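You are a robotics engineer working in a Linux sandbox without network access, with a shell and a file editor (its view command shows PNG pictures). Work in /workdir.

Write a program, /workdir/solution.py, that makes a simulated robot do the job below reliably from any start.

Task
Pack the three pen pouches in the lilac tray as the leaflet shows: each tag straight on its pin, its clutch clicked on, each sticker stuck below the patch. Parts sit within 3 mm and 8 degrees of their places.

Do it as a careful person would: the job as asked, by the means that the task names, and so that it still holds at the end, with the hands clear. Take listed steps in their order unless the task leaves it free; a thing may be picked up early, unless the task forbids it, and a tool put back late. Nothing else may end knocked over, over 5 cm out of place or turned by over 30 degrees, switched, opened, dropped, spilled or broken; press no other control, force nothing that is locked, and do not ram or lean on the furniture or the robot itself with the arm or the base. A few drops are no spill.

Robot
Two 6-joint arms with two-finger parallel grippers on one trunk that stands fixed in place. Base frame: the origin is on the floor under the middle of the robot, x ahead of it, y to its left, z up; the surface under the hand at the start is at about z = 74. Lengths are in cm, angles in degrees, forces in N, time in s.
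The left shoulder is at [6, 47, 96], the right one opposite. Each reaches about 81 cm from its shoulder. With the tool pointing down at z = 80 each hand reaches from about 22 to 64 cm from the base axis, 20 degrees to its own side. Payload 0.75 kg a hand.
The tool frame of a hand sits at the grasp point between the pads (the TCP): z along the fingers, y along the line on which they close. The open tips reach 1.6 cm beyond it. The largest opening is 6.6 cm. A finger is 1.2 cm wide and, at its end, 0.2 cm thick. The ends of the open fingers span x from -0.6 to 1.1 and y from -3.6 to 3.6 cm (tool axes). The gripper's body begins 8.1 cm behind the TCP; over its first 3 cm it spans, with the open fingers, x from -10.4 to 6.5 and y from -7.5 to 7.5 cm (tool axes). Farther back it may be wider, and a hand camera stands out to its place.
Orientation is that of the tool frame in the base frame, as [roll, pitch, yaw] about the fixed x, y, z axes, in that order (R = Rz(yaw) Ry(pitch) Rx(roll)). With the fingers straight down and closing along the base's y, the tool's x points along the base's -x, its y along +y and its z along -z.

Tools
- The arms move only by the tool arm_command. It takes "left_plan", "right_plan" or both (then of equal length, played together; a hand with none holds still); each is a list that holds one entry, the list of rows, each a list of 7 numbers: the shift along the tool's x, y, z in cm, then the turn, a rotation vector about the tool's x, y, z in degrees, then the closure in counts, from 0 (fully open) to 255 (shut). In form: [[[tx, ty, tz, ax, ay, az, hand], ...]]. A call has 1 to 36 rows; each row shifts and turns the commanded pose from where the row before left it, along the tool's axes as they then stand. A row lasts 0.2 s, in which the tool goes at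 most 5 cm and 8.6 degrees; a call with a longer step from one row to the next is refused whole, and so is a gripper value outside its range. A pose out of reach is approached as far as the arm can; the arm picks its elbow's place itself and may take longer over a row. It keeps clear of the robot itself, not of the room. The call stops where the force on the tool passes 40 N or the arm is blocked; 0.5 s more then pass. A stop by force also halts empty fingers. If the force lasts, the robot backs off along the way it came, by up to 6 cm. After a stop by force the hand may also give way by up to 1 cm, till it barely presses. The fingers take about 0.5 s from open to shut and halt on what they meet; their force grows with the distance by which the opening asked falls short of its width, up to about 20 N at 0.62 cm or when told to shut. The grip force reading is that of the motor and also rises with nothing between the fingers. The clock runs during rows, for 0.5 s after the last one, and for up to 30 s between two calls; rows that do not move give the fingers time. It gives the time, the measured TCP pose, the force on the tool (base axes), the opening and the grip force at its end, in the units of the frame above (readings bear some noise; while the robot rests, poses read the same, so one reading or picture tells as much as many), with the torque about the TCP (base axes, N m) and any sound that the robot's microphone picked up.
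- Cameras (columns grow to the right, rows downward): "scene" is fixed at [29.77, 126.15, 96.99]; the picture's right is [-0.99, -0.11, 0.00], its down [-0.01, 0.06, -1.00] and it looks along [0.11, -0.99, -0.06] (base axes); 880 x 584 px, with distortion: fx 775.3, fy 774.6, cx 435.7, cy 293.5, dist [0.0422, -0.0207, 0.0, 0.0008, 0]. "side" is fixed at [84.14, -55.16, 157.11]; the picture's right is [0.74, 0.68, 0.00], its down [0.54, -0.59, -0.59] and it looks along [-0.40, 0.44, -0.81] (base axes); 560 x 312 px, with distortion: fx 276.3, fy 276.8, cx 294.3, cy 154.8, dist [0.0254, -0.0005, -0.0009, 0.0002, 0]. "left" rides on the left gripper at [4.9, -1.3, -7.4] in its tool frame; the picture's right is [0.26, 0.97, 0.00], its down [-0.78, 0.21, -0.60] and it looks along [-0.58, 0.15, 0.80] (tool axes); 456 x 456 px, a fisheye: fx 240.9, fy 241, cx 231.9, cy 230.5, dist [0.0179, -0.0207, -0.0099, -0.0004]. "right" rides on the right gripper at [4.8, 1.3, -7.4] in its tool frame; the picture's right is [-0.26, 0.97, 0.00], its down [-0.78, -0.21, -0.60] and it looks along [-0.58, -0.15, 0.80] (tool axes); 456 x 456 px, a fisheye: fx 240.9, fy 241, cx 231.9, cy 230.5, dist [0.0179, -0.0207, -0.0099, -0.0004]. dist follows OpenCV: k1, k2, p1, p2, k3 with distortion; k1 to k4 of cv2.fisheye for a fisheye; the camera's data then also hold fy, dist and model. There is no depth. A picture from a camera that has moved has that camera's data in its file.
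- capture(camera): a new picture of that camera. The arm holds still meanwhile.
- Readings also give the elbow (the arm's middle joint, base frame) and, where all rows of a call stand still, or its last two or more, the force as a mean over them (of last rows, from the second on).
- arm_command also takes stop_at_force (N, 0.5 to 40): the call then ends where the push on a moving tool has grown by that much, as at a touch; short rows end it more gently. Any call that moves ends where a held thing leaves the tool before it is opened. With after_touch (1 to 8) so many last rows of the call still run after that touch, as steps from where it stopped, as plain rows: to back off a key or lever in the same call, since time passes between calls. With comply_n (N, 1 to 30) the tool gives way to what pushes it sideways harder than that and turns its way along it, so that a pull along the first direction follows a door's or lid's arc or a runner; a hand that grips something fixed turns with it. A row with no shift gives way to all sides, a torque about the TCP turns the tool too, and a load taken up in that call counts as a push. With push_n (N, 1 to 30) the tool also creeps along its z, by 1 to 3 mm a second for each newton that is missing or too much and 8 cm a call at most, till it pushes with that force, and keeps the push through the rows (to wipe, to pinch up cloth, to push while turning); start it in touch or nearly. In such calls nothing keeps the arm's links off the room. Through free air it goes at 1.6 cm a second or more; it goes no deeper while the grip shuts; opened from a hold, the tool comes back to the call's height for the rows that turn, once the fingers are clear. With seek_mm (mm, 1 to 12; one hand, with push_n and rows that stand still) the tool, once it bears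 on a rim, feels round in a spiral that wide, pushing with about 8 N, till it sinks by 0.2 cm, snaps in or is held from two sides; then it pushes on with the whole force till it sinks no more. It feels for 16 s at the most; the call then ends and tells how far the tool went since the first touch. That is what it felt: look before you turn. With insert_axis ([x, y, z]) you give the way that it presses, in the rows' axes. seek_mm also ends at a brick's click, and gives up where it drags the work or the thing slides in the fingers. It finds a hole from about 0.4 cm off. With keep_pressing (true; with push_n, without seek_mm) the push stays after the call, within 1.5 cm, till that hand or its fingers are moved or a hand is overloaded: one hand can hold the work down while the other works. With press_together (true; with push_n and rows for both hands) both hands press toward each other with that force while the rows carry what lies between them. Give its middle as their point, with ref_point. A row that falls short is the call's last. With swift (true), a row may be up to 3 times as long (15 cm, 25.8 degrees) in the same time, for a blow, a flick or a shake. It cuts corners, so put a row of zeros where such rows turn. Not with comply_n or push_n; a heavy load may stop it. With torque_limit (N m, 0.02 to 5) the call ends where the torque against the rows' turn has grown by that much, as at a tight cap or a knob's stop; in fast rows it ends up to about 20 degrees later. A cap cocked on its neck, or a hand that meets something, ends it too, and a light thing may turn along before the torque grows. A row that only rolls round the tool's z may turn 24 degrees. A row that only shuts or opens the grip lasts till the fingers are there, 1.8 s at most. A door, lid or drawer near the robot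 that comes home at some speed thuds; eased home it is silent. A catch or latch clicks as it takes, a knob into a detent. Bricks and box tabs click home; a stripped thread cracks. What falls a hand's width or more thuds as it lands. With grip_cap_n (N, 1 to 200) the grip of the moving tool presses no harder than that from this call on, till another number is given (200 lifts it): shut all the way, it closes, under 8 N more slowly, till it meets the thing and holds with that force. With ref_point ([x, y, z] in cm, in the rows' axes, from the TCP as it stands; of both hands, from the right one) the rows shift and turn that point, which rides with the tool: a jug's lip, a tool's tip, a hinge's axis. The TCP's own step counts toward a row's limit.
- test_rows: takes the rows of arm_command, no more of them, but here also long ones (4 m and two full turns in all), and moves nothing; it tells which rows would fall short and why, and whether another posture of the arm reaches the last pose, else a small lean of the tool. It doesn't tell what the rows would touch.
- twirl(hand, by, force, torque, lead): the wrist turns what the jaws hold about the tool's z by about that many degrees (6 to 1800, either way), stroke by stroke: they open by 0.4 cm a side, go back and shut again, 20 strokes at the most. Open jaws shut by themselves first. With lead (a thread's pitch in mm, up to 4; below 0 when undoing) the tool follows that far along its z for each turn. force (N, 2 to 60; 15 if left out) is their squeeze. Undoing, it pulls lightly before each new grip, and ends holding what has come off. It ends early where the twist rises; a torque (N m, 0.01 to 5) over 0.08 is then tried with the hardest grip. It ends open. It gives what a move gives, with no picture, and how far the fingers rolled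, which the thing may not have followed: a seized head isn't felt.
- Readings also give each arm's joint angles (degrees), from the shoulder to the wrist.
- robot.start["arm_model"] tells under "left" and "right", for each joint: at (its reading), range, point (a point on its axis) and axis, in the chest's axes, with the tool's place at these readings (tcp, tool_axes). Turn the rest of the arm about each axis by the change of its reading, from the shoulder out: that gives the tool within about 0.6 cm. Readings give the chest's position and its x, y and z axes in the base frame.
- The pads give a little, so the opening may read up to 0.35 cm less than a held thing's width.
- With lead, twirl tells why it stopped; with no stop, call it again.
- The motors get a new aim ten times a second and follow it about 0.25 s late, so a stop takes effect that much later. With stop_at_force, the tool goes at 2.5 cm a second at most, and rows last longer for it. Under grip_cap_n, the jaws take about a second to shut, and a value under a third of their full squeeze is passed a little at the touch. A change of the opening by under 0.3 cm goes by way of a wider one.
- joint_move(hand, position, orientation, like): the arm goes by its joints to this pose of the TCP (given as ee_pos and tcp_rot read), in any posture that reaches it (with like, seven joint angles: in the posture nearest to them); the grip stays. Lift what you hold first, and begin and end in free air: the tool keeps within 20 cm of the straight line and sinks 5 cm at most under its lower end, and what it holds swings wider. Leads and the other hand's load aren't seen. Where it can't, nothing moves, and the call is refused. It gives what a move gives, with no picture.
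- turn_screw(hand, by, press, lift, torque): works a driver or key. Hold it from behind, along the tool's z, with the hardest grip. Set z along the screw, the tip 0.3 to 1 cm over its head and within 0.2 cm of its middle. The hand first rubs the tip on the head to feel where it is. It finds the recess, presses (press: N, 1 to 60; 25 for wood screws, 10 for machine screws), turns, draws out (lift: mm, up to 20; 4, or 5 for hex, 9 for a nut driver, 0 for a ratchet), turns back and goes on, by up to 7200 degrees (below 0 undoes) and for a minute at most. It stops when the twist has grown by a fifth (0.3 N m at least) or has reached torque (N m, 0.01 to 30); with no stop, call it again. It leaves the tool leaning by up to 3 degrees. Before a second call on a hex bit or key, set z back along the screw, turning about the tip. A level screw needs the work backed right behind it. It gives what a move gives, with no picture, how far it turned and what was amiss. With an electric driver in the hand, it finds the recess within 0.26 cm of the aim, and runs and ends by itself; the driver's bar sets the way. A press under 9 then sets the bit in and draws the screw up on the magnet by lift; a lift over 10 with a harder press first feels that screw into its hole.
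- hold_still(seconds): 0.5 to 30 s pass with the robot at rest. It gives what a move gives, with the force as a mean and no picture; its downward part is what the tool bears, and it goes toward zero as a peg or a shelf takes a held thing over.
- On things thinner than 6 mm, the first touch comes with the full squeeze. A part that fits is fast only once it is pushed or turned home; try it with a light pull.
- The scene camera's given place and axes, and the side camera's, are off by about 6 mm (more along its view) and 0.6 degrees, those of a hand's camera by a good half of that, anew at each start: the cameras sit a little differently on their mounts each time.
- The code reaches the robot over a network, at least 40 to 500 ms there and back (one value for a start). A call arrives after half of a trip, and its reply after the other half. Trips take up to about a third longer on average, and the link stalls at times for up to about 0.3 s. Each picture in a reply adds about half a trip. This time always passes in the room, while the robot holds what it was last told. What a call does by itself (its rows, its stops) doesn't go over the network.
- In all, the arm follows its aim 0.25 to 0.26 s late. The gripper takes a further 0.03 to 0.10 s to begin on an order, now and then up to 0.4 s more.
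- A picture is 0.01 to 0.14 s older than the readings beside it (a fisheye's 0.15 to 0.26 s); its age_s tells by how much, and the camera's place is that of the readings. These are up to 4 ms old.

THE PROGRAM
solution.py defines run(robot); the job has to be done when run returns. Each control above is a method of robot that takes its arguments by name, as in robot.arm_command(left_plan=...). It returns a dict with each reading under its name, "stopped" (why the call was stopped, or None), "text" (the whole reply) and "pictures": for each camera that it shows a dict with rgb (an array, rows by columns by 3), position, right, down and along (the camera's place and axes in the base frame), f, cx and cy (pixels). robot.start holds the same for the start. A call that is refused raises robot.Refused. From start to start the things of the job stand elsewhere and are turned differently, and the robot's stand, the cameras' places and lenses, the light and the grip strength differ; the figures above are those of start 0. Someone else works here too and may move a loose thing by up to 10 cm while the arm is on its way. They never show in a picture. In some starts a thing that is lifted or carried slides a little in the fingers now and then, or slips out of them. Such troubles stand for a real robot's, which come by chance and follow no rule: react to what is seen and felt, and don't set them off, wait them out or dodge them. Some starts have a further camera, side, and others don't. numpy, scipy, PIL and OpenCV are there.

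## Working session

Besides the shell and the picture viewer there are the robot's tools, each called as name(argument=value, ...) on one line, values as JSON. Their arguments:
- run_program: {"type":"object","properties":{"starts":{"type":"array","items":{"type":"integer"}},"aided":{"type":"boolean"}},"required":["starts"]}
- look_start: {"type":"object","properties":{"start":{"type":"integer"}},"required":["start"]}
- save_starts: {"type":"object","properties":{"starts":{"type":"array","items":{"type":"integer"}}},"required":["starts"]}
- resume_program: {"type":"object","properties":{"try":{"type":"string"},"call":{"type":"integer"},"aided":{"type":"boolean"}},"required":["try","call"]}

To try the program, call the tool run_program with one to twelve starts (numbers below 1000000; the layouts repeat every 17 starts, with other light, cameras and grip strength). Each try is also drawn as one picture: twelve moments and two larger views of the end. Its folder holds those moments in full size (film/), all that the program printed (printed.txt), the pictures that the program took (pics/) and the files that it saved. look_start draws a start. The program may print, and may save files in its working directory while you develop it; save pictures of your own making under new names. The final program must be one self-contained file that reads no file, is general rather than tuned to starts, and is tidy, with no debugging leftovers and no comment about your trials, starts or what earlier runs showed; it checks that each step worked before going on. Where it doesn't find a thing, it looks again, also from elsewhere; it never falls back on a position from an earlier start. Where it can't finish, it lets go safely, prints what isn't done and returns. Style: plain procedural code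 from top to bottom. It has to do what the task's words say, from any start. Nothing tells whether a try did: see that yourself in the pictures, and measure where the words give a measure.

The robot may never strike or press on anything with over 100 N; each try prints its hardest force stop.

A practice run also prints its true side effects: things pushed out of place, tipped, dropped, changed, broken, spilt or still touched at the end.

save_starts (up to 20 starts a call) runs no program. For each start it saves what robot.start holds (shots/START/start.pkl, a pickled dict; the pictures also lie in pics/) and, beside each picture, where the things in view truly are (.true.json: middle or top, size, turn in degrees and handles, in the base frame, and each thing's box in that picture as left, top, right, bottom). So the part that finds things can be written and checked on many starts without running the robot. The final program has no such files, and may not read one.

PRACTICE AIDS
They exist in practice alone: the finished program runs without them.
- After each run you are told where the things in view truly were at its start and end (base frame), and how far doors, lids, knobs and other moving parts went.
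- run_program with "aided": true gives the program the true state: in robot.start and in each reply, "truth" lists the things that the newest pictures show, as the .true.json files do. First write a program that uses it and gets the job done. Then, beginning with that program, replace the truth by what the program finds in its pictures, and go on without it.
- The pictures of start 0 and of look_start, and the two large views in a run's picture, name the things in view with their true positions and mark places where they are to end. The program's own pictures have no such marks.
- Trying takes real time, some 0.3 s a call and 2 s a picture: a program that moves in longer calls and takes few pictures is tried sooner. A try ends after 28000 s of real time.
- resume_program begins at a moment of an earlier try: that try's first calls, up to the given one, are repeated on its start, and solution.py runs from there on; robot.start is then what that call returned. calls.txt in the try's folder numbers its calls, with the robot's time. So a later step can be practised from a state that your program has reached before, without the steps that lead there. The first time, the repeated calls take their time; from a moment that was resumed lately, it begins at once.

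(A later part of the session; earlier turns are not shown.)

View /workdir/v/a.png

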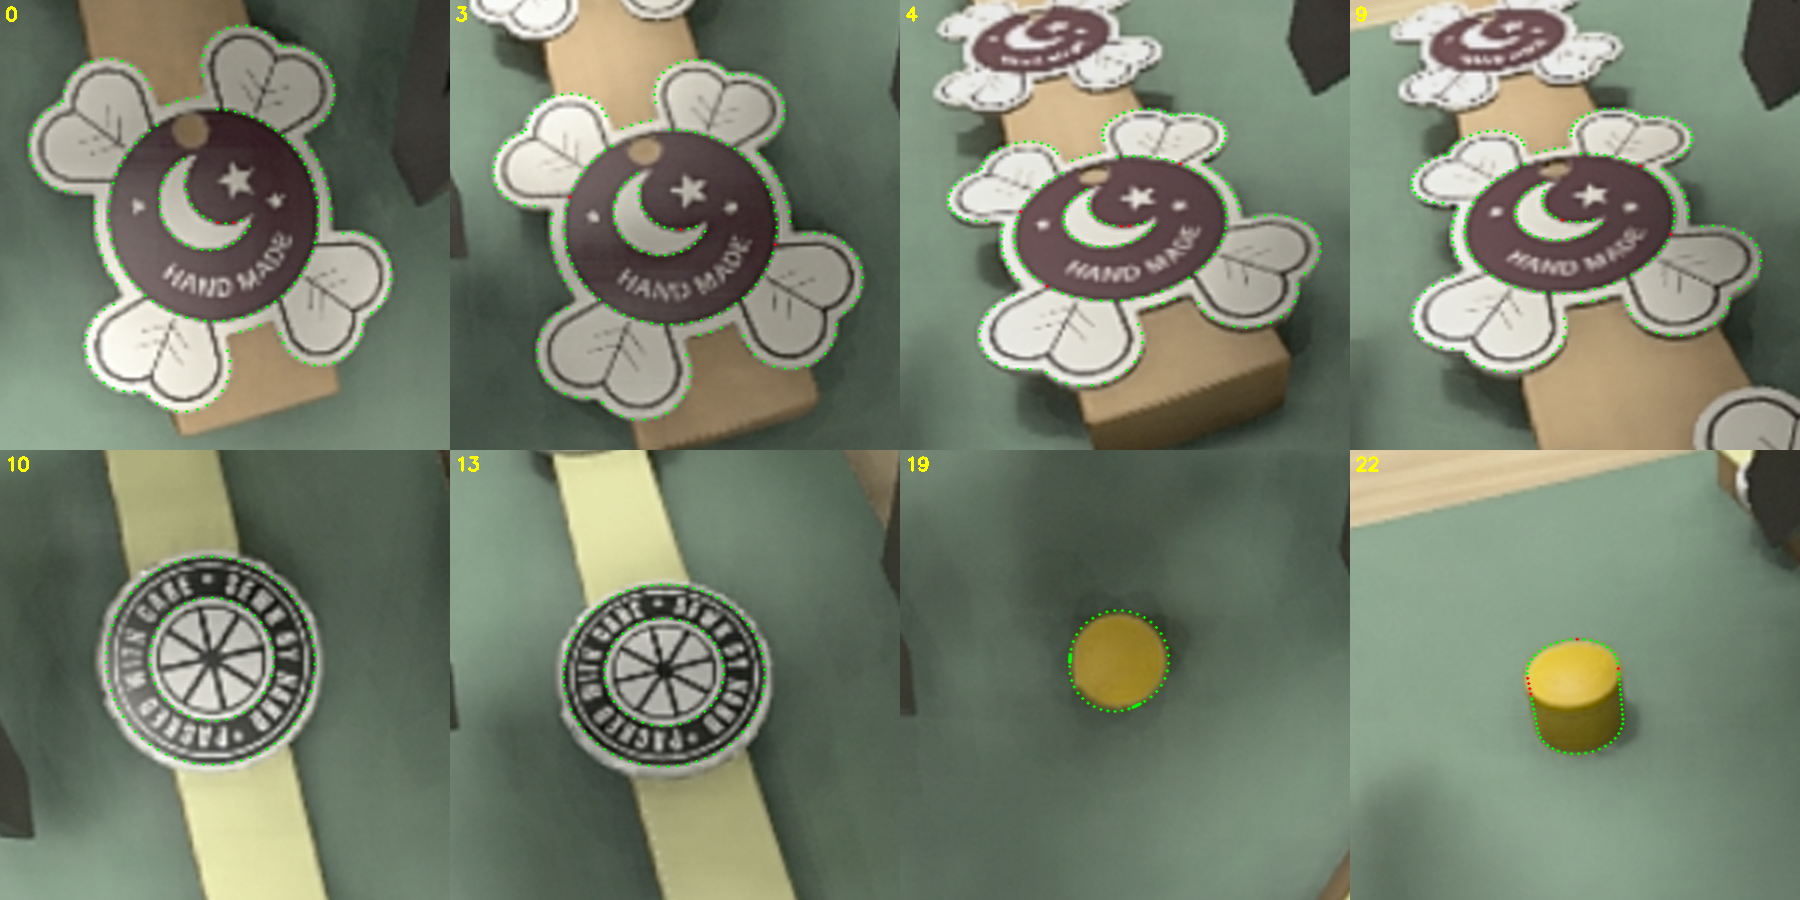

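```bash
cd /workdir; ls; wc -l src/*; cat src/10_frames.py src/20_arm.py src/30_motion.py
```

```text
pics
runs
shots
solution.py
src
start0
tools
v
   18 src/00_head.py
   72 src/10_frames.py
  124 src/20_arm.py
  109 src/30_motion.py
   75 src/40_camera.py
   66 src/45_edges.py
   54 src/48_fingers.py
  132 src/50_tray.py
   43 src/60_things.py
  693 total
# ---------------------------------------------------------------- frames

def frame(position=(0, 0, 0), rotation=None):
    pose = np.eye(4)
    pose[:3, 3] = position
    if rotation is not None:
        pose[:3, :3] = rotation
    return pose


def about_x(angle):
    c, s = np.cos(angle), np.sin(angle)
    return np.array([[1, 0, 0], [0, c, -s], [0, s, c]])


def about_y(angle):
    c, s = np.cos(angle), np.sin(angle)
    return np.array([[c, 0, s], [0, 1, 0], [-s, 0, c]])


def about_z(angle):
    c, s = np.cos(angle), np.sin(angle)
    return np.array([[c, -s, 0], [s, c, 0], [0, 0, 1]])


def twist(six):
    """The pose for a shift and a rotation vector."""
    return frame(six[:3], cv2.Rodrigues(np.array(six[3:6], float))[0])


def turn_between(a, b):
    """The rotation vector, in world axes, that takes pose a to pose b."""
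    return Rotation.from_matrix(b[:3, :3] @ a[:3, :3].T).as_rotvec()


def inverse(pose):
    return frame(-pose[:3, :3].T @ pose[:3, 3], pose[:3, :3].T)


def apply(pose, points):
    return np.asarray(points, float) @ pose[:3, :3].T + pose[:3, 3]


def shifted(pose, shift):
    return frame(pose[:3, 3] + shift, pose[:3, :3])


def raised(pose, height):
    return shifted(pose, (0, 0, height))


def level(position, yaw=0.0):
    return frame(position, about_z(yaw))


def yaw_of(pose):
    return np.arctan2(pose[1, 0], pose[0, 0])


def tilt_of(pose):
    return np.arccos(np.clip(pose[2, 2], -1, 1))


def wrapped(angle):
    return (angle + np.pi) % (2 * np.pi) - np.pi


def pointing(position, yaw=0.0, pitch=0.0):
    """A tool pose with the fingers down, leaning by pitch toward the heading yaw."""
    return frame(position, about_z(yaw) @ about_y(np.pi - pitch))


# ---------------------------------------------------------------- arm model

JOINTS = [0, 1, 3, 4, 5, 6]
FINGERTIP = (0.35, 0, 1.6)            # the point between the ends of the fingers, from the TCP
# Spread of an arm's unknowns: joint zeros; sag of shoulder, elbow and wrist; camera mount; base.
ERROR_SPREAD = np.r_[np.array([1.5, 1.0, 1.0, 4.0, 4.0, 2.0, 0.4, 0.3, 0.2]) * DEG,
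                     0.5, 0.5, 0.8, [0.6 * DEG] * 3, [2.5] * 3, [0.4 * DEG, 0.4 * DEG, 2 * DEG]]
MOUNT, BASE = slice(9, 15), slice(15, 21)
# How far a joint's command leads the joint when it moves down and when it moves up.
SLACK = np.array([[-0.28, -1.0, -0.1, -0.1, -0.3, -0.2], [0.28, 0.15, 0.45, 0.1, -0.1, 0.2]]) * DEG


def new_arm(robot, hand):
    start = robot.start
    model = start["arm_model"][hand]
    points = np.array(model["point"])[JOINTS]
    at = np.array(model["at"])[JOINTS] * DEG
    upper = points[2] - points[1]
    arm = SimpleNamespace(
        robot=robot, hand=hand, side=np.sign(model["axis"][0][2]),
        shoulder=points[1] + start["chest position"], upper=np.linalg.norm(upper),
        bend=np.arctan2(np.hypot(*upper[:2]), upper[2]) - at[1],
        fore=np.linalg.norm(points[4] - points[2]), wrist=np.linalg.norm(model["tcp"] - points[4]),
        limits=np.array(model["range"])[JOINTS].T * DEG, slack=SLACK.copy(), closure=0,
        errors=np.zeros(len(ERROR_SPREAD)), base=np.eye(4), sightings=[], fingers_seen=False)
    take_readings(arm, start)
    arm.aim = arm.q.copy()
    arm.mount = inverse(forward(arm, arm.q)) @ stated_camera(start["pictures"][hand])
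    arm.tips = inverse(arm.mount) @ frame(FINGERTIP)
    return arm


def forward(arm, q):
    """The TCP's pose in the base frame for the joint angles q."""
    swing = about_z(arm.side * q[0])
    a, b = q[1] + arm.bend, q[1] + q[2]
    wrist = arm.shoulder + swing @ (arm.upper * np.sin(a) + arm.fore * np.sin(b), 0,
                                    arm.upper * np.cos(a) + arm.fore * np.cos(b))
    axes = swing @ about_y(b) @ about_z(arm.side * q[3]) @ about_y(q[4]) @ about_z(arm.side * q[5])
    return frame(wrist + arm.wrist * axes[:, 2], axes)


def backward(arm, pose):
    """The joint angles for a TCP pose in the base frame, or None if it is too far."""
    x, y, z = pose[:3, 3] - arm.wrist * pose[:3, 2] - arm.shoulder
    span = np.sqrt(x * x + y * y + z * z)
    if span >= arm.upper + arm.fore or span < 15:
        return None
    swing = np.arctan2(y, x)
    lift = np.arccos((arm.upper ** 2 + span ** 2 - arm.fore ** 2) / (2 * arm.upper * span))
    drop = np.arccos((arm.fore ** 2 + span ** 2 - arm.upper ** 2) / (2 * arm.fore * span))
    lean = np.arctan2(np.hypot(x, y), z)
    shoulder = lean - lift - arm.bend
    rest = (about_z(swing) @ about_y(lean + drop)).T @ pose[:3, :3]
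    return np.array([arm.side * swing, shoulder, lean + drop - shoulder,
                     arm.side * np.arctan2(rest[1, 2], rest[0, 2]), np.arccos(np.clip(rest[2, 2], -1, 1)),
                     arm.side * np.arctan2(rest[2, 1], -rest[2, 0])])


def jacobian(arm, q):
    pose = forward(arm, q)
    columns = []
    for step in np.eye(6) * 1e-5:
        near = forward(arm, q + step)
        spin = near[:3, :3] @ pose[:3, :3].T
        columns.append(np.r_[near[:3, 3] - pose[:3, 3], spin[2, 1], spin[0, 2], spin[1, 0]] / 1e-5)
    return np.array(columns).T


def sharpened(arm, q, read, turn_error):
    """Blend rounded joint angles with a finer reading of the TCP's pose."""
    pose = forward(arm, q)
    weight = np.repeat([1 / 0.012, 1 / turn_error], 3)
    slope = jacobian(arm, q) * weight[:, None]
    miss = np.r_[read[:3, 3] - pose[:3, 3], turn_between(pose, read)] * weight
    return q + np.linalg.solve(slope.T @ slope + np.eye(6) / 0.001 ** 2, slope.T @ miss)


def take_readings(arm, reply):
    axes = Rotation.from_euler("xyz", reply[arm.hand + "_tcp_rot"], degrees=True).as_matrix()
    arm.q = sharpened(arm, np.array(reply[arm.hand + "_joint angles"])[JOINTS] * DEG,
                      frame(reply[arm.hand + "_ee_pos"], axes), 0.001)
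    arm.opening = reply[arm.hand + "_opening"]
    arm.force = np.array(reply.get(arm.hand + "_mean force", reply[arm.hand + "_wrist_force"]))
    arm.reply = reply


def joint_errors(arm, q, errors):
    """What has to be added to the read joint angles to get the true ones."""
    lean, roll, sag = q[1] + q[2], arm.side * q[3], errors[8] + 0.25 * DEG
    return errors[:6] + (0, errors[6] * (np.sin(q[1] + arm.bend) + 0.6 * np.sin(lean) - 1.3),
                         errors[7] * (np.sin(lean) - 1), -sag * arm.side * np.sin(lean) * np.sin(roll) * np.sin(q[4]),
                         sag * (np.cos(lean) * np.sin(q[4]) + np.sin(lean) * np.cos(roll) * np.cos(q[4])), 0)


def camera_pose(arm, q=None, errors=None):
    """The hand camera's true pose in the world."""
    q = arm.q if q is None else q
    errors = arm.errors if errors is None else errors
    return (twist(errors[BASE]) @ arm.base @ forward(arm, q + joint_errors(arm, q, errors))
            @ arm.mount @ twist(errors[MOUNT]))


def tip_pose(arm, q=None):
    """The true pose, in the world, of the point between the fingertips."""
    return camera_pose(arm, q) @ arm.tips


def joints_for(arm, tip):
    """The joint readings at which the fingertips are at this world pose, or None."""
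    q = backward(arm, inverse(twist(arm.errors[BASE]) @ arm.base) @ tip
                 @ inverse(arm.mount @ twist(arm.errors[MOUNT]) @ arm.tips))
    return None if q is None else q - joint_errors(arm, q - arm.errors[:6], arm.errors)


def ease_of(arm, tip):
    """How far, in degrees, the joints stay from a stretched elbow and from their stops."""
    q = joints_for(arm, tip)
    if q is None:
        return -90.0
    room = np.minimum(q - arm.limits[0], arm.limits[1] - q)
    return min(room.min(), q[2] - arm.bend - 14 * DEG, q[4] - 8 * DEG) / DEG


# ---------------------------------------------------------------- motion

def play(arm, aims, closure=None, still=2, **options):
    """Lead the arm through joint commands, one row each, and read where it has come to rest."""
    closure = arm.closure if closure is None else closure
    rows, pose = [], forward(arm, arm.aim)
    for aim in aims:
        following = forward(arm, aim)
        step = inverse(pose) @ following
        rows.append([*step[:3, 3], *Rotation.from_matrix(step[:3, :3]).as_rotvec(degrees=True), closure])
        pose = following
    rows += [[0, 0, 0, 0, 0, 0, closure]] * still
    rows = [[float(value) for value in row] for row in rows]
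    for first in range(0, len(rows), 36):
        reply = arm.robot.arm_command(**{arm.hand + "_plan": [rows[first:first + 36]]}, **options)
        take_readings(arm, reply)
        if reply["stopped"]:
            break
    arm.closure = closure
    if reply["stopped"]:
        arm.aim = arm.q.copy()
    elif len(aims):
        arm.aim = np.array(aims[-1])
    return not reply["stopped"]


def in_rows(arm, corners, step):
    """Cut a path through joint space into rows no longer than step."""
    aims = []
    for a, b in zip(corners[:-1], corners[1:]):
        probes = [forward(arm, a + (b - a) * k / 6) for k in range(7)]
        fastest = max(max(np.linalg.norm(p[:3, 3] - o[:3, 3]) / step, np.linalg.norm(turn_between(o, p)) / (7.5 * DEG))
                      for o, p in zip(probes[:-1], probes[1:]))
        count = max(1, int(np.ceil(6 * fastest)))
        aims += [a + (b - a) * (k + 1) / count for k in range(count)]
    return aims


def learn_slack(arm, before):
    """A joint that has just moved shows where that edge of its slack lies."""
    lead, moved, width = arm.aim - arm.q, arm.q - before, SLACK[1] - SLACK[0]
    low = np.clip(arm.slack[0], lead - width, lead)
    low = np.where(moved > 0.1 * DEG, lead - width, np.where(moved < -0.1 * DEG, lead, low))
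    arm.slack = np.array([low, low + width])


def follow(arm, path, step=3.0, **options):
    """Move through joint positions, with each joint's slack taken up."""
    corners, before, q, lead = [arm.aim], arm.q, arm.q, arm.aim - arm.q
    for following in path:
        before, q = q, following
        lead = np.where(q - before > 0, arm.slack[1], arm.slack[0])
        corners.append(q + lead)
    arrived = play(arm, in_rows(arm, corners, step), **options)
    if arrived:
        learn_slack(arm, before)
    return arrived


def go(arm, *tips, **options):
    return follow(arm, [joints_for(arm, tip) for tip in tips], **options)


def slide(arm, *shifts, step=0.4, **options):
    """Shift the commanded pose without turning it; small turns would jolt the wrist."""
    pose, aims = forward(arm, arm.aim), []
    for shift in shifts:
        count = max(1, round(np.linalg.norm(shift) / step))
        aims += [backward(arm, shifted(pose, np.multiply(shift, (k + 1) / count))) for k in range(count)]
        pose = shifted(pose, shift)
    return play(arm, [aim for aim in aims if aim is not None], **options)


def miss_of(arm, goal, point=(0, 0, 0)):
    return goal - apply(tip_pose(arm), point)


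def sink_to(arm, height, point=(0, 0, 0), within=0.12, steps=4):
    """Lower a point that rides with the fingertips to a height, or till it meets something."""
    for _ in range(steps):
        left = apply(tip_pose(arm), point)[2] - height
        if left < within or not slide(arm, (0, 0, -max(0.2, 0.85 * left))):
            break
    return apply(tip_pose(arm), point)[2] - height


def home_in(arm, goal, point=(0, 0, 0), tolerance=0.1, tries=10):
    """Bring a point that rides with the fingertips onto a goal from above.

    The joints stick, so a small miss can't be corrected in place: the hand draws back and comes in
    again the same way, with its command shifted by what was missed.
    """
    toward = heading(arm, goal)
    aside = np.array([-np.sin(toward), np.cos(toward), 0])
    for attempt in range(tries):
        miss = miss_of(arm, goal, point)
        if attempt and np.hypot(*miss[:2]) < tolerance * (1 + attempt / 10) and miss[2] < 0.15:
            return True
        shift = miss * (1 if attempt < 3 else 0.6) + (0, 0, 0.15)
        slide(arm, shift * (0, 0, 1) + (0, 0, 2), shift * (1, 1, 0) + 0.9 * aside, -0.9 * aside - (0, 0, 0.8), (0, 0, -1.2))
        sink_to(arm, goal[2], point, within=0.25)
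    return False


def set_fingers(arm, opening, **options):
    closure = int(np.clip(round(255 * (1 - opening / FULL_OPENING)), 0, 255))
    return play(arm, [], closure, still=4, **options)
```

```bash
cd /workdir; cat src/0*.py src/40_camera.py src/45_edges.py src/48_fingers.py
```

```text
"""Pack three pen pouches in the tray, then give each its tag, its clutch and its sticker.

Lengths are in cm and angles in radians.  The world frame is the tray's frame as first seen:
its origin is the middle of the tray's top, x points away from the robot and z up.  Each arm's
true pose is learnt from its hand camera's views of the tray, and every grasp and placement is
aimed from close pictures and checked afterwards.
"""
from types import SimpleNamespace

import cv2
import numpy as np
from scipy.optimize import least_squares
from scipy.spatial.transform import Rotation

DEG = np.pi / 180
HANDS = ("right", "left")


# ---------------------------------------------------------------- cameras

def stated_camera(picture):
    u, _, vt = np.linalg.svd(np.array([picture["right"], picture["down"], picture["along"]], float).T)
    return frame(picture["position"], u @ vt)


def view_of(arm, picture):
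    arm.q = sharpened(arm, arm.q, stated_camera(picture) @ inverse(arm.mount), 0.0002)
    rgb = picture["rgb"].astype(np.float32)
    view = SimpleNamespace(arm=arm, q=arm.q.copy(), pose=camera_pose(arm), tips=arm.tips, opening=arm.opening,
                           rgb=rgb, grey=255 * np.mean((rgb / 255) ** 1.9, axis=2),
                           focal=np.array([picture["f"], picture["fy"]]),
                           centre=np.array([picture["cx"], picture["cy"]]), dist=picture["dist"])
    rows, columns = np.indices(rgb.shape[:2])
    view.clear = np.float32(np.hypot(columns - view.centre[0], rows - view.centre[1]) < 1.02 * view.focal[0])
    view.clear[:3] = view.clear[-3:] = view.clear[:, :3] = view.clear[:, -3:] = 0
    mask_fingers(view)
    return view


def look(arm):
    return view_of(arm, arm.robot.capture(camera=arm.hand)["pictures"][arm.hand])


def stretch(view, angle):
    k, square = view.dist, angle * angle
    return 1 + square * (k[0] + square * (k[1] + square * (k[2] + square * k[3])))


def project(view, points):
    """The pixels of world points; those beyond the lens's rim land far outside the picture."""
    local = (np.asarray(points, float) - view.pose[:3, 3]) @ view.pose[:3, :3]
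    radius = np.hypot(local[..., :1], local[..., 1:2]) + 1e-9
    angle = np.arctan2(radius, local[..., 2:])
    return view.centre + view.focal * local[..., :2] / radius * np.where(angle < 1.2, angle * stretch(view, angle), 9)


def rays(view, pixels):
    flat = (np.asarray(pixels, float) - view.centre) / view.focal
    radius = angle = np.linalg.norm(flat, axis=-1, keepdims=True) + 1e-9
    for _ in range(8):
        angle = radius / stretch(view, angle)
    return np.concatenate([flat / radius * np.sin(angle), np.cos(angle)], axis=-1) @ view.pose[:3, :3].T


def on_level(view, pixels, height):
    """Where the rays of these pixels meet a level plane."""
    along = rays(view, pixels)
    return view.pose[:3, 3] + along * (height - view.pose[2, 3]) / np.minimum(along[..., 2:], -0.02)


def sample(image, pixels):
    pixels = np.asarray(pixels, np.float32)
    grid = pixels if pixels.ndim == 3 else pixels.reshape(-1, 1, 2)
    return cv2.remap(image, grid, None, cv2.INTER_LINEAR).reshape(pixels.shape[:-1] + image.shape[2:])


def lattice(half_x, half_y, cell):
    x, y = np.meshgrid(*(np.arange(-round(half / cell), round(half / cell) + 1) * cell for half in (half_x, half_y)),
                       indexing="ij")
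    return np.stack([x, y, 0 * x], axis=-1)


def plan_view(view, pose, half_x, half_y, cell):
    """The picture laid flat on the x-y plane of a pose: its colours, where they count, and the places."""
    places = apply(pose, lattice(half_x, half_y, cell))
    pixels = project(view, places)
    return sample(view.rgb, pixels), sample(view.clear, pixels) > 0.9, places


def blurred(image, width):
    return cv2.GaussianBlur(image.astype(np.float32), (0, 0), width)


# ---------------------------------------------------------------- fitting outlines

def outline(corners, spacing, sign=1):
    """Rows of point and direction along a closed line; the side to the left is the brighter for sign 1."""
    corners = np.asarray(corners, float)
    loop = np.vstack([corners, corners[:1]])
    length = np.r_[0, np.cumsum(np.linalg.norm(np.diff(loop, axis=0), axis=1))]
    count = max(8, round(length[-1] / spacing))
    marks = (np.arange(count) + 0.5) * length[-1] / count
    behind, points, ahead = (np.stack([np.interp(marks + lead, length, column) for column in loop.T], axis=1)
                             for lead in (-0.02, 0, 0.02))
    return np.hstack([points, sign * (ahead - behind) / np.linalg.norm(ahead - behind, axis=1, keepdims=True)])


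def circle(x, y, z, radius):
    angles = np.linspace(0, 2 * np.pi, 72, endpoint=False)
    return np.stack([x + radius * np.cos(angles), y + radius * np.sin(angles), z + 0 * angles], axis=1)


def oblong(x, y, z, half_x, half_y, radius):
    """A rectangle with round corners, counter-clockwise."""
    points = circle(0, 0, 0, radius)
    signs = np.repeat([(1, 1, 0), (-1, 1, 0), (-1, -1, 0), (1, -1, 0)], 18, axis=0)
    return points + signs * (half_x - radius, half_y - radius, 0) + (x, y, z)


def find_edges(view, image, pose, edges, reach, least):
    """For each model edge: the nearest fitting step in the image, its normal, and whether there is one."""
    points = apply(pose, edges[:, :3])
    pixels = project(view, points)
    along = project(view, points + 0.01 * edges[:, 3:] @ pose[:3, :3].T) - pixels
    normals = np.stack([along[:, 1], -along[:, 0]], axis=1) / (np.linalg.norm(along, axis=1, keepdims=True) + 1e-12)
    steps = np.arange(-reach - 1.5, reach + 1.51, 0.5)
    profile = sample(image, pixels[:, None] + steps[:, None] * normals[:, None])
    rise, steps = profile[:, 4:] - profile[:, :-4], steps[2:-2]
    peaks = (rise[:, 1:-1] >= rise[:, :-2]) & (rise[:, 1:-1] > rise[:, 2:])
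    best = np.argmax(rise[:, 1:-1] * peaks * np.exp(-0.7 * (steps[1:-1] / reach) ** 2), axis=1)
    rows = np.arange(len(edges))
    before, top, after = (rise[rows, best + k] for k in range(3))
    offsets = steps[best + 1] + np.clip(0.25 * (after - before) / np.maximum(2 * top - before - after, 1e-6), -0.25, 0.25)
    targets = pixels + offsets[:, None] * normals
    visible = sample(view.clear, pixels) > 0.9
    return targets, normals, visible & peaks[rows, best] & (top > least), visible


def fit_outline(view, image, pose, edges, spread, reaches=(6, 3, 2), least=10):
    """Lay a model's edges on those of an image.

    spread says how far the pose may be off along and about its own axes.  The answer holds the pose,
    its covariance, the number of edges in view and the share of them that were found in place.
    """
    spread, six = np.asarray(spread, float) + 1e-6, np.zeros(6)
    for reach in reaches:
        targets, normals, found, visible = find_edges(view, image, pose @ twist(six), edges, reach, least)
        for softness in (reach / 2, reach / 3, reach / 5):
            misses = [np.sum((project(view, apply(pose @ twist(six + step), edges[:, :3])) - targets) * normals, axis=1)
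                      for step in np.vstack([np.zeros(6), np.eye(6) * 1e-4])]
            slope = (np.array(misses[1:]) - misses[0]).T / 1e-4
            weights = found / (1 + (misses[0] / softness) ** 2) ** 2 / 0.5 ** 2
            covariance = np.linalg.inv((slope.T * weights) @ slope + np.diag(spread ** -2))
            six -= covariance @ ((slope.T * weights) @ misses[0] + six / spread ** 2)
    good = found & (np.abs(misses[0]) < 0.9)
    return SimpleNamespace(pose=pose @ twist(six), covariance=covariance, seen=visible.mean(),
                           share=good.sum() / max(visible.sum(), 1), good=good, visible=visible)


# ---------------------------------------------------------------- fingers

FULL_OPENING = 6.6
# Cross-sections of a finger from its tip back: z, far and near x, inner and outer y.
FINGER_SECTIONS = np.array([(0, -0.49, 0.49, -0.02, 0.17), (-3.5, -1.75, 1.19, 0.33, 1.71),
                            (-5.2, -2.3, 2.0, 0.5, 3.6), (-6.5, -2.7, 2.7, 0.6, 4.0), (-9.7, -2.7, 2.7, 0.8, 4.0)])


def finger_corners(opening):
    """The corners of both fingers' cross-sections in the fingertips' frame: finger, section, corner."""
    return np.array([[[(x, side * (opening / 2 + y), z) for x in (far, near) for y in (inner, outer)]
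                      for z, far, near, inner, outer in FINGER_SECTIONS] for side in (1, -1)])


def finger_edges(opening):
    rows = []
    for side, (tip, middle, *_) in zip((1, -1), finger_corners(opening)):
        for a, b, first, last in ((middle[0], tip[0], 0, 0.9), (tip[0], tip[2], 0.2, 0.8), (tip[3], middle[3], 0.07, 0.7)):
            rows += [np.r_[a + part * (b - a), side * (b - a)] for part in np.linspace(first, last, 12)]
    return np.array(rows)


def mask_out(view, points, margin=2):
    """Mark what lies behind the convex hull of some world points as hidden."""
    local = (points - view.pose[:3, 3]) @ view.pose[:3, :3]
    local[:, 2] = np.maximum(local[:, 2], 0.3 * np.hypot(local[:, 0], local[:, 1]))
    hull = cv2.convexHull((local[:, :2] / local[:, 2:]).astype(np.float32))[:, 0]
    hull = np.vstack([np.linspace(a, b, 12) for a, b in zip(hull, np.roll(hull, -1, axis=0))])
    angle = np.arctan(np.linalg.norm(hull, axis=1, keepdims=True)) + 1e-9
    pixels = np.int32(np.round(view.centre + view.focal * hull / np.tan(angle) * angle * stretch(view, angle)))
    cv2.fillPoly(view.clear, [pixels], 0)
    cv2.polylines(view.clear, [pixels], True, 0, 2 * margin + 1)


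def mask_fingers(view):
    tip = view.pose @ view.tips
    for sections in finger_corners(view.opening):
        for pair in zip(sections[:-1], sections[1:]):
            mask_out(view, apply(tip, np.vstack(pair)))


def locate_fingers(arm, views):
    """Measure where the open fingertips lie before the hand's camera."""
    guess = inverse(arm.mount @ twist(arm.errors[MOUNT])) @ frame(FINGERTIP)
    shifts = []
    for view in views:
        bare = SimpleNamespace(**{**vars(view), "pose": np.eye(4), "clear": np.ones_like(view.clear)})
        fit = fit_outline(bare, view.grey, guess, finger_edges(FULL_OPENING), [0.5] * 3 + [0.003] * 3, (12, 8, 4, 2))
        if fit.share > 0.75:
            shifts.append(six_of(inverse(guess) @ fit.pose))
    arm.tips = guess @ twist(np.median(shifts, axis=0) if shifts else np.zeros(6))
    arm.fingers_seen = bool(shifts)
```

```bash
cd /workdir; cat src/50_tray.py src/60_things.py tools/dev.py tools/show.py tools/build.sh
```

```text
# ---------------------------------------------------------------- the tray and the arms' calibration

TABLE, BOARD, RAIL = -2.5, -1.6, -0.4                     # heights over the tray's top
TABLE_IN_BASE = 74.0
TRAY_HOLES = np.array([(1.8 * k, y, 0) for y in (4, -4) for k in range(-4, 5)])
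HOLE_EDGES = np.vstack([outline(circle(*hole, 0.425), 0.33, -1) for hole in TRAY_HOLES])
TRAY_EDGES = np.vstack([HOLE_EDGES, outline(oblong(0, 0, 0, 9.8, 12.3, 1.2), 0.8)])


def search_tray(view, near, reach):
    """The pose at which the two rows of dark holes fit best within reach of a place, or None."""
    cell = 0.12
    rgb, valid, places = plan_view(view, level(near), reach + 10, reach + 10, cell)
    light = np.log(rgb.mean(axis=2) + 10)
    dark = np.clip(blurred(light, 0.6 / cell) - blurred(light, 0.25 / cell), -0.05, 0.1) * valid
    dark *= blurred(rgb[..., 2] - rgb[..., 1], 0.8 / cell) > -8
    dark = blurred(dark, 0.15 / cell)
    between = np.array([(1.8 * k + 0.9, y, 0) for y in (4, -4) for k in range(-4, 4)])
    beyond = np.array([(x, y, 0) for x in (9, -9) for y in (4, -4)])
    marks = np.vstack([TRAY_HOLES, between, beyond])
    signs = np.repeat([1, -1, -1], [len(TRAY_HOLES), len(between), len(beyond)])
    size, rim, best = len(dark), round(10 / cell), (0, None)
    for yaw in np.arange(-10, 10.1, 2) * DEG:
        for scale in (0.9, 0.95, 1, 1.05, 1.1):
            offsets = np.round(scale * marks @ about_z(yaw).T / cell).astype(int).clip(-rim, rim) + rim
            score = sum(sign * dark[i:size - 2 * rim + i, j:size - 2 * rim + j] for sign, (i, j, _) in zip(signs, offsets))
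            i, j = np.unravel_index(np.argmax(score), score.shape)
            if score[i, j] > best[0]:
                eye = view.pose[:3, 3]
                best = score[i, j], level(eye + (places[i + rim, j + rim] - eye) / scale, yaw)
    return best[1]


def fit_tray(view, guess):
    """The tray's pose near a guess, if both its holes and its rim are found there."""
    spread, fits = [1, 1, 1, 0.08, 0.08, 0.08], []
    for slip in (0, -1.8, 1.8, -3.6, 3.6):
        fit = fit_outline(view, view.grey, guess @ frame((slip, 0, 0)), HOLE_EDGES, spread, (4, 3, 2))
        fits.append(fit_outline(view, view.grey, fit.pose, TRAY_EDGES, spread, (4, 2, 2)))
    fit = max(fits, key=lambda fit: fit.good.sum())
    rim = slice(len(HOLE_EDGES), None)
    return fit if fit.seen > 0.55 and fit.share > 0.7 and fit.good[rim].sum() > 0.7 * fit.visible[rim].sum() > 20 else None


def six_of(pose):
    return np.r_[pose[:3, 3], cv2.Rodrigues(pose[:3, :3])[0].ravel()]


def add_sighting(view, fit):
    doubt = 4 * fit.covariance + np.diag([0.03] * 3 + [0.07 * DEG] * 3) ** 2
    view.arm.sightings.append((view.q, inverse(view.pose) @ fit.pose, np.linalg.inv(np.linalg.cholesky(doubt))))
    refit(view.arm)
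    view.pose = camera_pose(view.arm, view.q)


def refit(arm):
    """Choose the arm's errors so that its views agree on where the tray and its own fingertips are."""
    def misses(errors):
        fingers = ((arm.mount @ twist(errors[MOUNT]) @ arm.tips)[:3, 3] - FINGERTIP) / 0.04
        return np.concatenate([errors / ERROR_SPREAD, fingers * arm.fingers_seen]
                              + [weight @ six_of(camera_pose(arm, q, errors) @ seen) for q, seen, weight in arm.sightings])

    arm.errors = least_squares(misses, arm.errors, loss="soft_l1", f_scale=2, x_scale=ERROR_SPREAD, max_nfev=15).x
    if not arm.fingers_seen:
        arm.tips = inverse(arm.mount @ twist(arm.errors[MOUNT])) @ frame(FINGERTIP)


def backed(pose, distance):
    """A tool pose drawn back along its fingers."""
    return pose @ frame((0, 0, -distance))


def heading(arm, place):
    """The direction from the arm's shoulder to a place."""
    x, y, _ = place - apply(arm.base, arm.shoulder)
    return np.arctan2(y, x)


def find_tray(arms):
    """Look over the table till the tray is seen, and put the world's origin on it."""
    arm, height = arms["right"], TABLE_IN_BASE - TABLE
    for x, y in ((46, -12), (44, -28), (44, 2), (52, -20), (36, -12)):
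        place = np.array([x, y, height])
        go(arm, backed(pointing(place, heading(arm, place) / 2, 25 * DEG), 18))
        view = look(arm)
        guess = search_tray(view, place, 18)
        fit = None if guess is None else fit_tray(view, guess)
        if fit:
            for each in arms.values():
                each.base = inverse(level([*fit.pose[:2, 3], height]))
            return True
    return False


def calibrate(arm, count=9):
    """Look at the tray from postures that differ as much as they can."""
    choices, views = [], []
    for yaw in np.arange(-75, 76, 25) * DEG:
        for pitch in np.arange(0, 61, 15) * DEG:
            for roll in np.array([-20, 0, 20]) * DEG:
                axes = pointing((0, 0, 0), yaw, pitch) @ frame(rotation=about_x(roll))
                for distance in range(11, 40, 2):
                    tip = backed(axes, distance)
                    if tip[2, 3] > 9 and ease_of(arm, tip) > 12:
                        choices.append((tip, joints_for(arm, tip), distance))
                        break
    nearest = min(distance for _, _, distance in choices)
    choices = [choice for choice in choices if choice[2] <= nearest + 7]
    joints = np.array([q for _, q, _ in choices]) * (2, 2, 2, 1, 1, 0.5)
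    gaps = -np.linalg.norm(joints - joints.mean(axis=0), axis=1)
    for attempt in range(2 * count):
        pick = np.argmax(gaps)
        spans = np.linalg.norm(joints - joints[pick], axis=1)
        gaps = np.minimum(gaps, spans) if attempt else spans
        go(arm, choices[pick][0])
        view = look(arm)
        guess = search_tray(view, np.zeros(3), 6) if len(arm.sightings) < 4 else np.eye(4)
        fit = None if guess is None else fit_tray(view, guess)
        if fit:
            add_sighting(view, fit)
        views.append(view)
        if len(arm.sightings) >= count:
            break
    locate_fingers(arm, views)
    refit(arm)
    return len(arm.sightings) >= 3


def park(arm):
    go(arm, pointing(apply(arm.base, (26, -47 * arm.side, 100))))


# ---------------------------------------------------------------- the things

# Each thing's frame lies in the middle of its top, with x toward the pin or the hole.
POUCH_HALF, POUCH_HEIGHT, PIN_HEIGHT = (8.25, 2.6), 3.2, 0.95
PIN_AT, PATCH_AT, STICKER_AT = 6.2, -0.4, -5.1
PATCH_EDGES = outline(oblong(PATCH_AT, 0, 0, 1.75, 1.75, 0.02), 0.2)
HOLE_AT, TAG_THICKNESS = 1.3, 0.1
STICKER_RADIUS, STICKER_THICKNESS = 1.7, 0.3
CLUTCH_RADIUS, CLUTCH_HEIGHT = 0.75, 1.3


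def free_arcs(discs, spacing, sign, holes=()):
    """The outline of a union of discs, without what lies in the holes."""
    rows = np.vstack([outline(circle(x, y, 0, radius), spacing, sign) for x, y, radius in discs])
    for x, y, radius in (*discs, *holes):
        rows = rows[np.hypot(rows[:, 0] - x, rows[:, 1] - y) > radius - 0.01]
    return rows


TAG_LOBES = [(sx * x, sy * y, 0.68) for x, y in ((1.53, 1.75), (2.05, 1.1)) for sx in (1, -1) for sy in (1, -1)]
MOON, MOON_BITE = (0.22, 0.06, 0.73), (0.42, -0.28, 0.62)
TAG_RIM = free_arcs(TAG_LOBES + [(0, 0, 1.8)], 0.16, 1, [(sx * 1.25, sy * 1.0, 0.9) for sx in (1, -1) for sy in (1, -1)])
TAG_PRINT = np.vstack([free_arcs([(0, 0, 1.6)], 0.14, -1, [(HOLE_AT, 0, 0.45)]),
                       free_arcs([MOON], 0.12, 1, [(*MOON_BITE[:2], 0.72)]),
                       [row for row in free_arcs([MOON_BITE], 0.12, -1) if np.hypot(*(row[:2] - MOON[:2])) < 0.6]])
TAG_EDGES = np.vstack([TAG_RIM, TAG_PRINT])
STICKER_EDGES = np.vstack([outline(circle(0, 0, 0, radius), 0.14, sign) for radius, sign in ((0.92, 1), (1.56, -1))])


def clutch_edges(view, pose):
    """The outline of a clutch as this view sees it."""
    eye = apply(inverse(pose), view.pose[:3, 3])
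    rims = np.vstack([circle(0, 0, z, CLUTCH_RADIUS) for z in (0, -CLUTCH_HEIGHT)])
    local = apply(inverse(view.pose) @ pose, rims)
    order = cv2.convexHull(np.float32(local[:, :2] / local[:, 2:]), clockwise=True, returnPoints=False)[:, 0]
    return outline(rims[order], 0.12)


def yellowness(view):
    red, green, blue = np.moveaxis(view.rgb, 2, 0)
    return 255 * (red - blue) / (red + green + blue + 30)


from core import *
import core,pickle,copy
np.set_printoptions(precision=2,suppress=True,linewidth=200)
def strip(v):
    w=copy.copy(v);w.hand=v.arm.hand;w.tips=v.arm.tips.copy();w.mount=v.arm.mount.copy();w.arm=None;w.rgb=v.rgb.astype(np.uint8);w.grey=None;w.clear=v.clear.astype(np.uint8);return w
def unstrip(w):
    w.rgb=w.rgb.astype(np.float32);w.grey=255*((w.rgb/255)**1.9).mean(2);w.clear=w.clear.astype(np.float32);return w
def save_arms(arms,path):
    pickle.dump({h:{k:v for k,v in vars(a).items() if k not in('robot','other','reply')} for h,a in arms.items()},open(path,'wb'))
def load_arms(robot,path):
    arms={h:SimpleNamespace(robot=robot,**d) for h,d in pickle.load(open(path,'rb')).items()}
    return arms
def truth(r,name=''):
    T=r['truth'];out={}
    if isinstance(T,dict): T=[t for v in T.values() for t in (v['things'] if isinstance(v,dict) else v)]
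    for t in T:
        if name in t['name']: out[(t['name'],tuple(t['centre']))]=t
    return list(out.values())
import sys;sys.path.insert(0,'/workdir/tools')
from core import *
from mont import mont
def draw(view,items,sc=2,gamma=0.7,crop=None):
    """items: (pose,edges or points,colour[,good])"""
    im=(255*(view.rgb/255)**gamma).astype(np.uint8)[...,::-1]
    im=cv2.resize(im,None,fx=sc,fy=sc,interpolation=cv2.INTER_CUBIC)
    for it in items:
        uv=(project(view,apply(it[0],np.asarray(it[1])[:,:3]))+0.5)*sc-0.5
        for k,p in enumerate(uv):
            c=it[2] if len(it)<4 or it[3][k] else (0,0,255)
            if abs(p).max()<5000: cv2.circle(im,(int(p[0]*16),int(p[1]*16)),14,c,-1,cv2.LINE_AA,4)
    if crop is not None:
        c,r=crop;c=np.clip(np.round(np.array(c)*sc).astype(int),r*sc,(456-r)*sc);im=im[c[1]-r*sc:c[1]+r*sc,c[0]-r*sc:c[0]+r*sc]
    return np.ascontiguousarray(im[::-1,::-1])
def flat(view,pose,hx,hy,cell,gamma=0.8):
    P=apply(pose,lattice(hx,hy,cell));uv=project(view,P).astype(np.float32)
    a=np.clip(cv2.remap(view.rgb,uv,None,cv2.INTER_CUBIC),0,255)
    return np.ascontiguousarray((255*(a/255)**gamma).astype(np.uint8)[::-1,::-1,::-1])
class Fake:
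    def __init__(s,start): s.start=start
#!/bin/sh
cd /workdir; cat src/[0-9]*.py > tools/core.py
```

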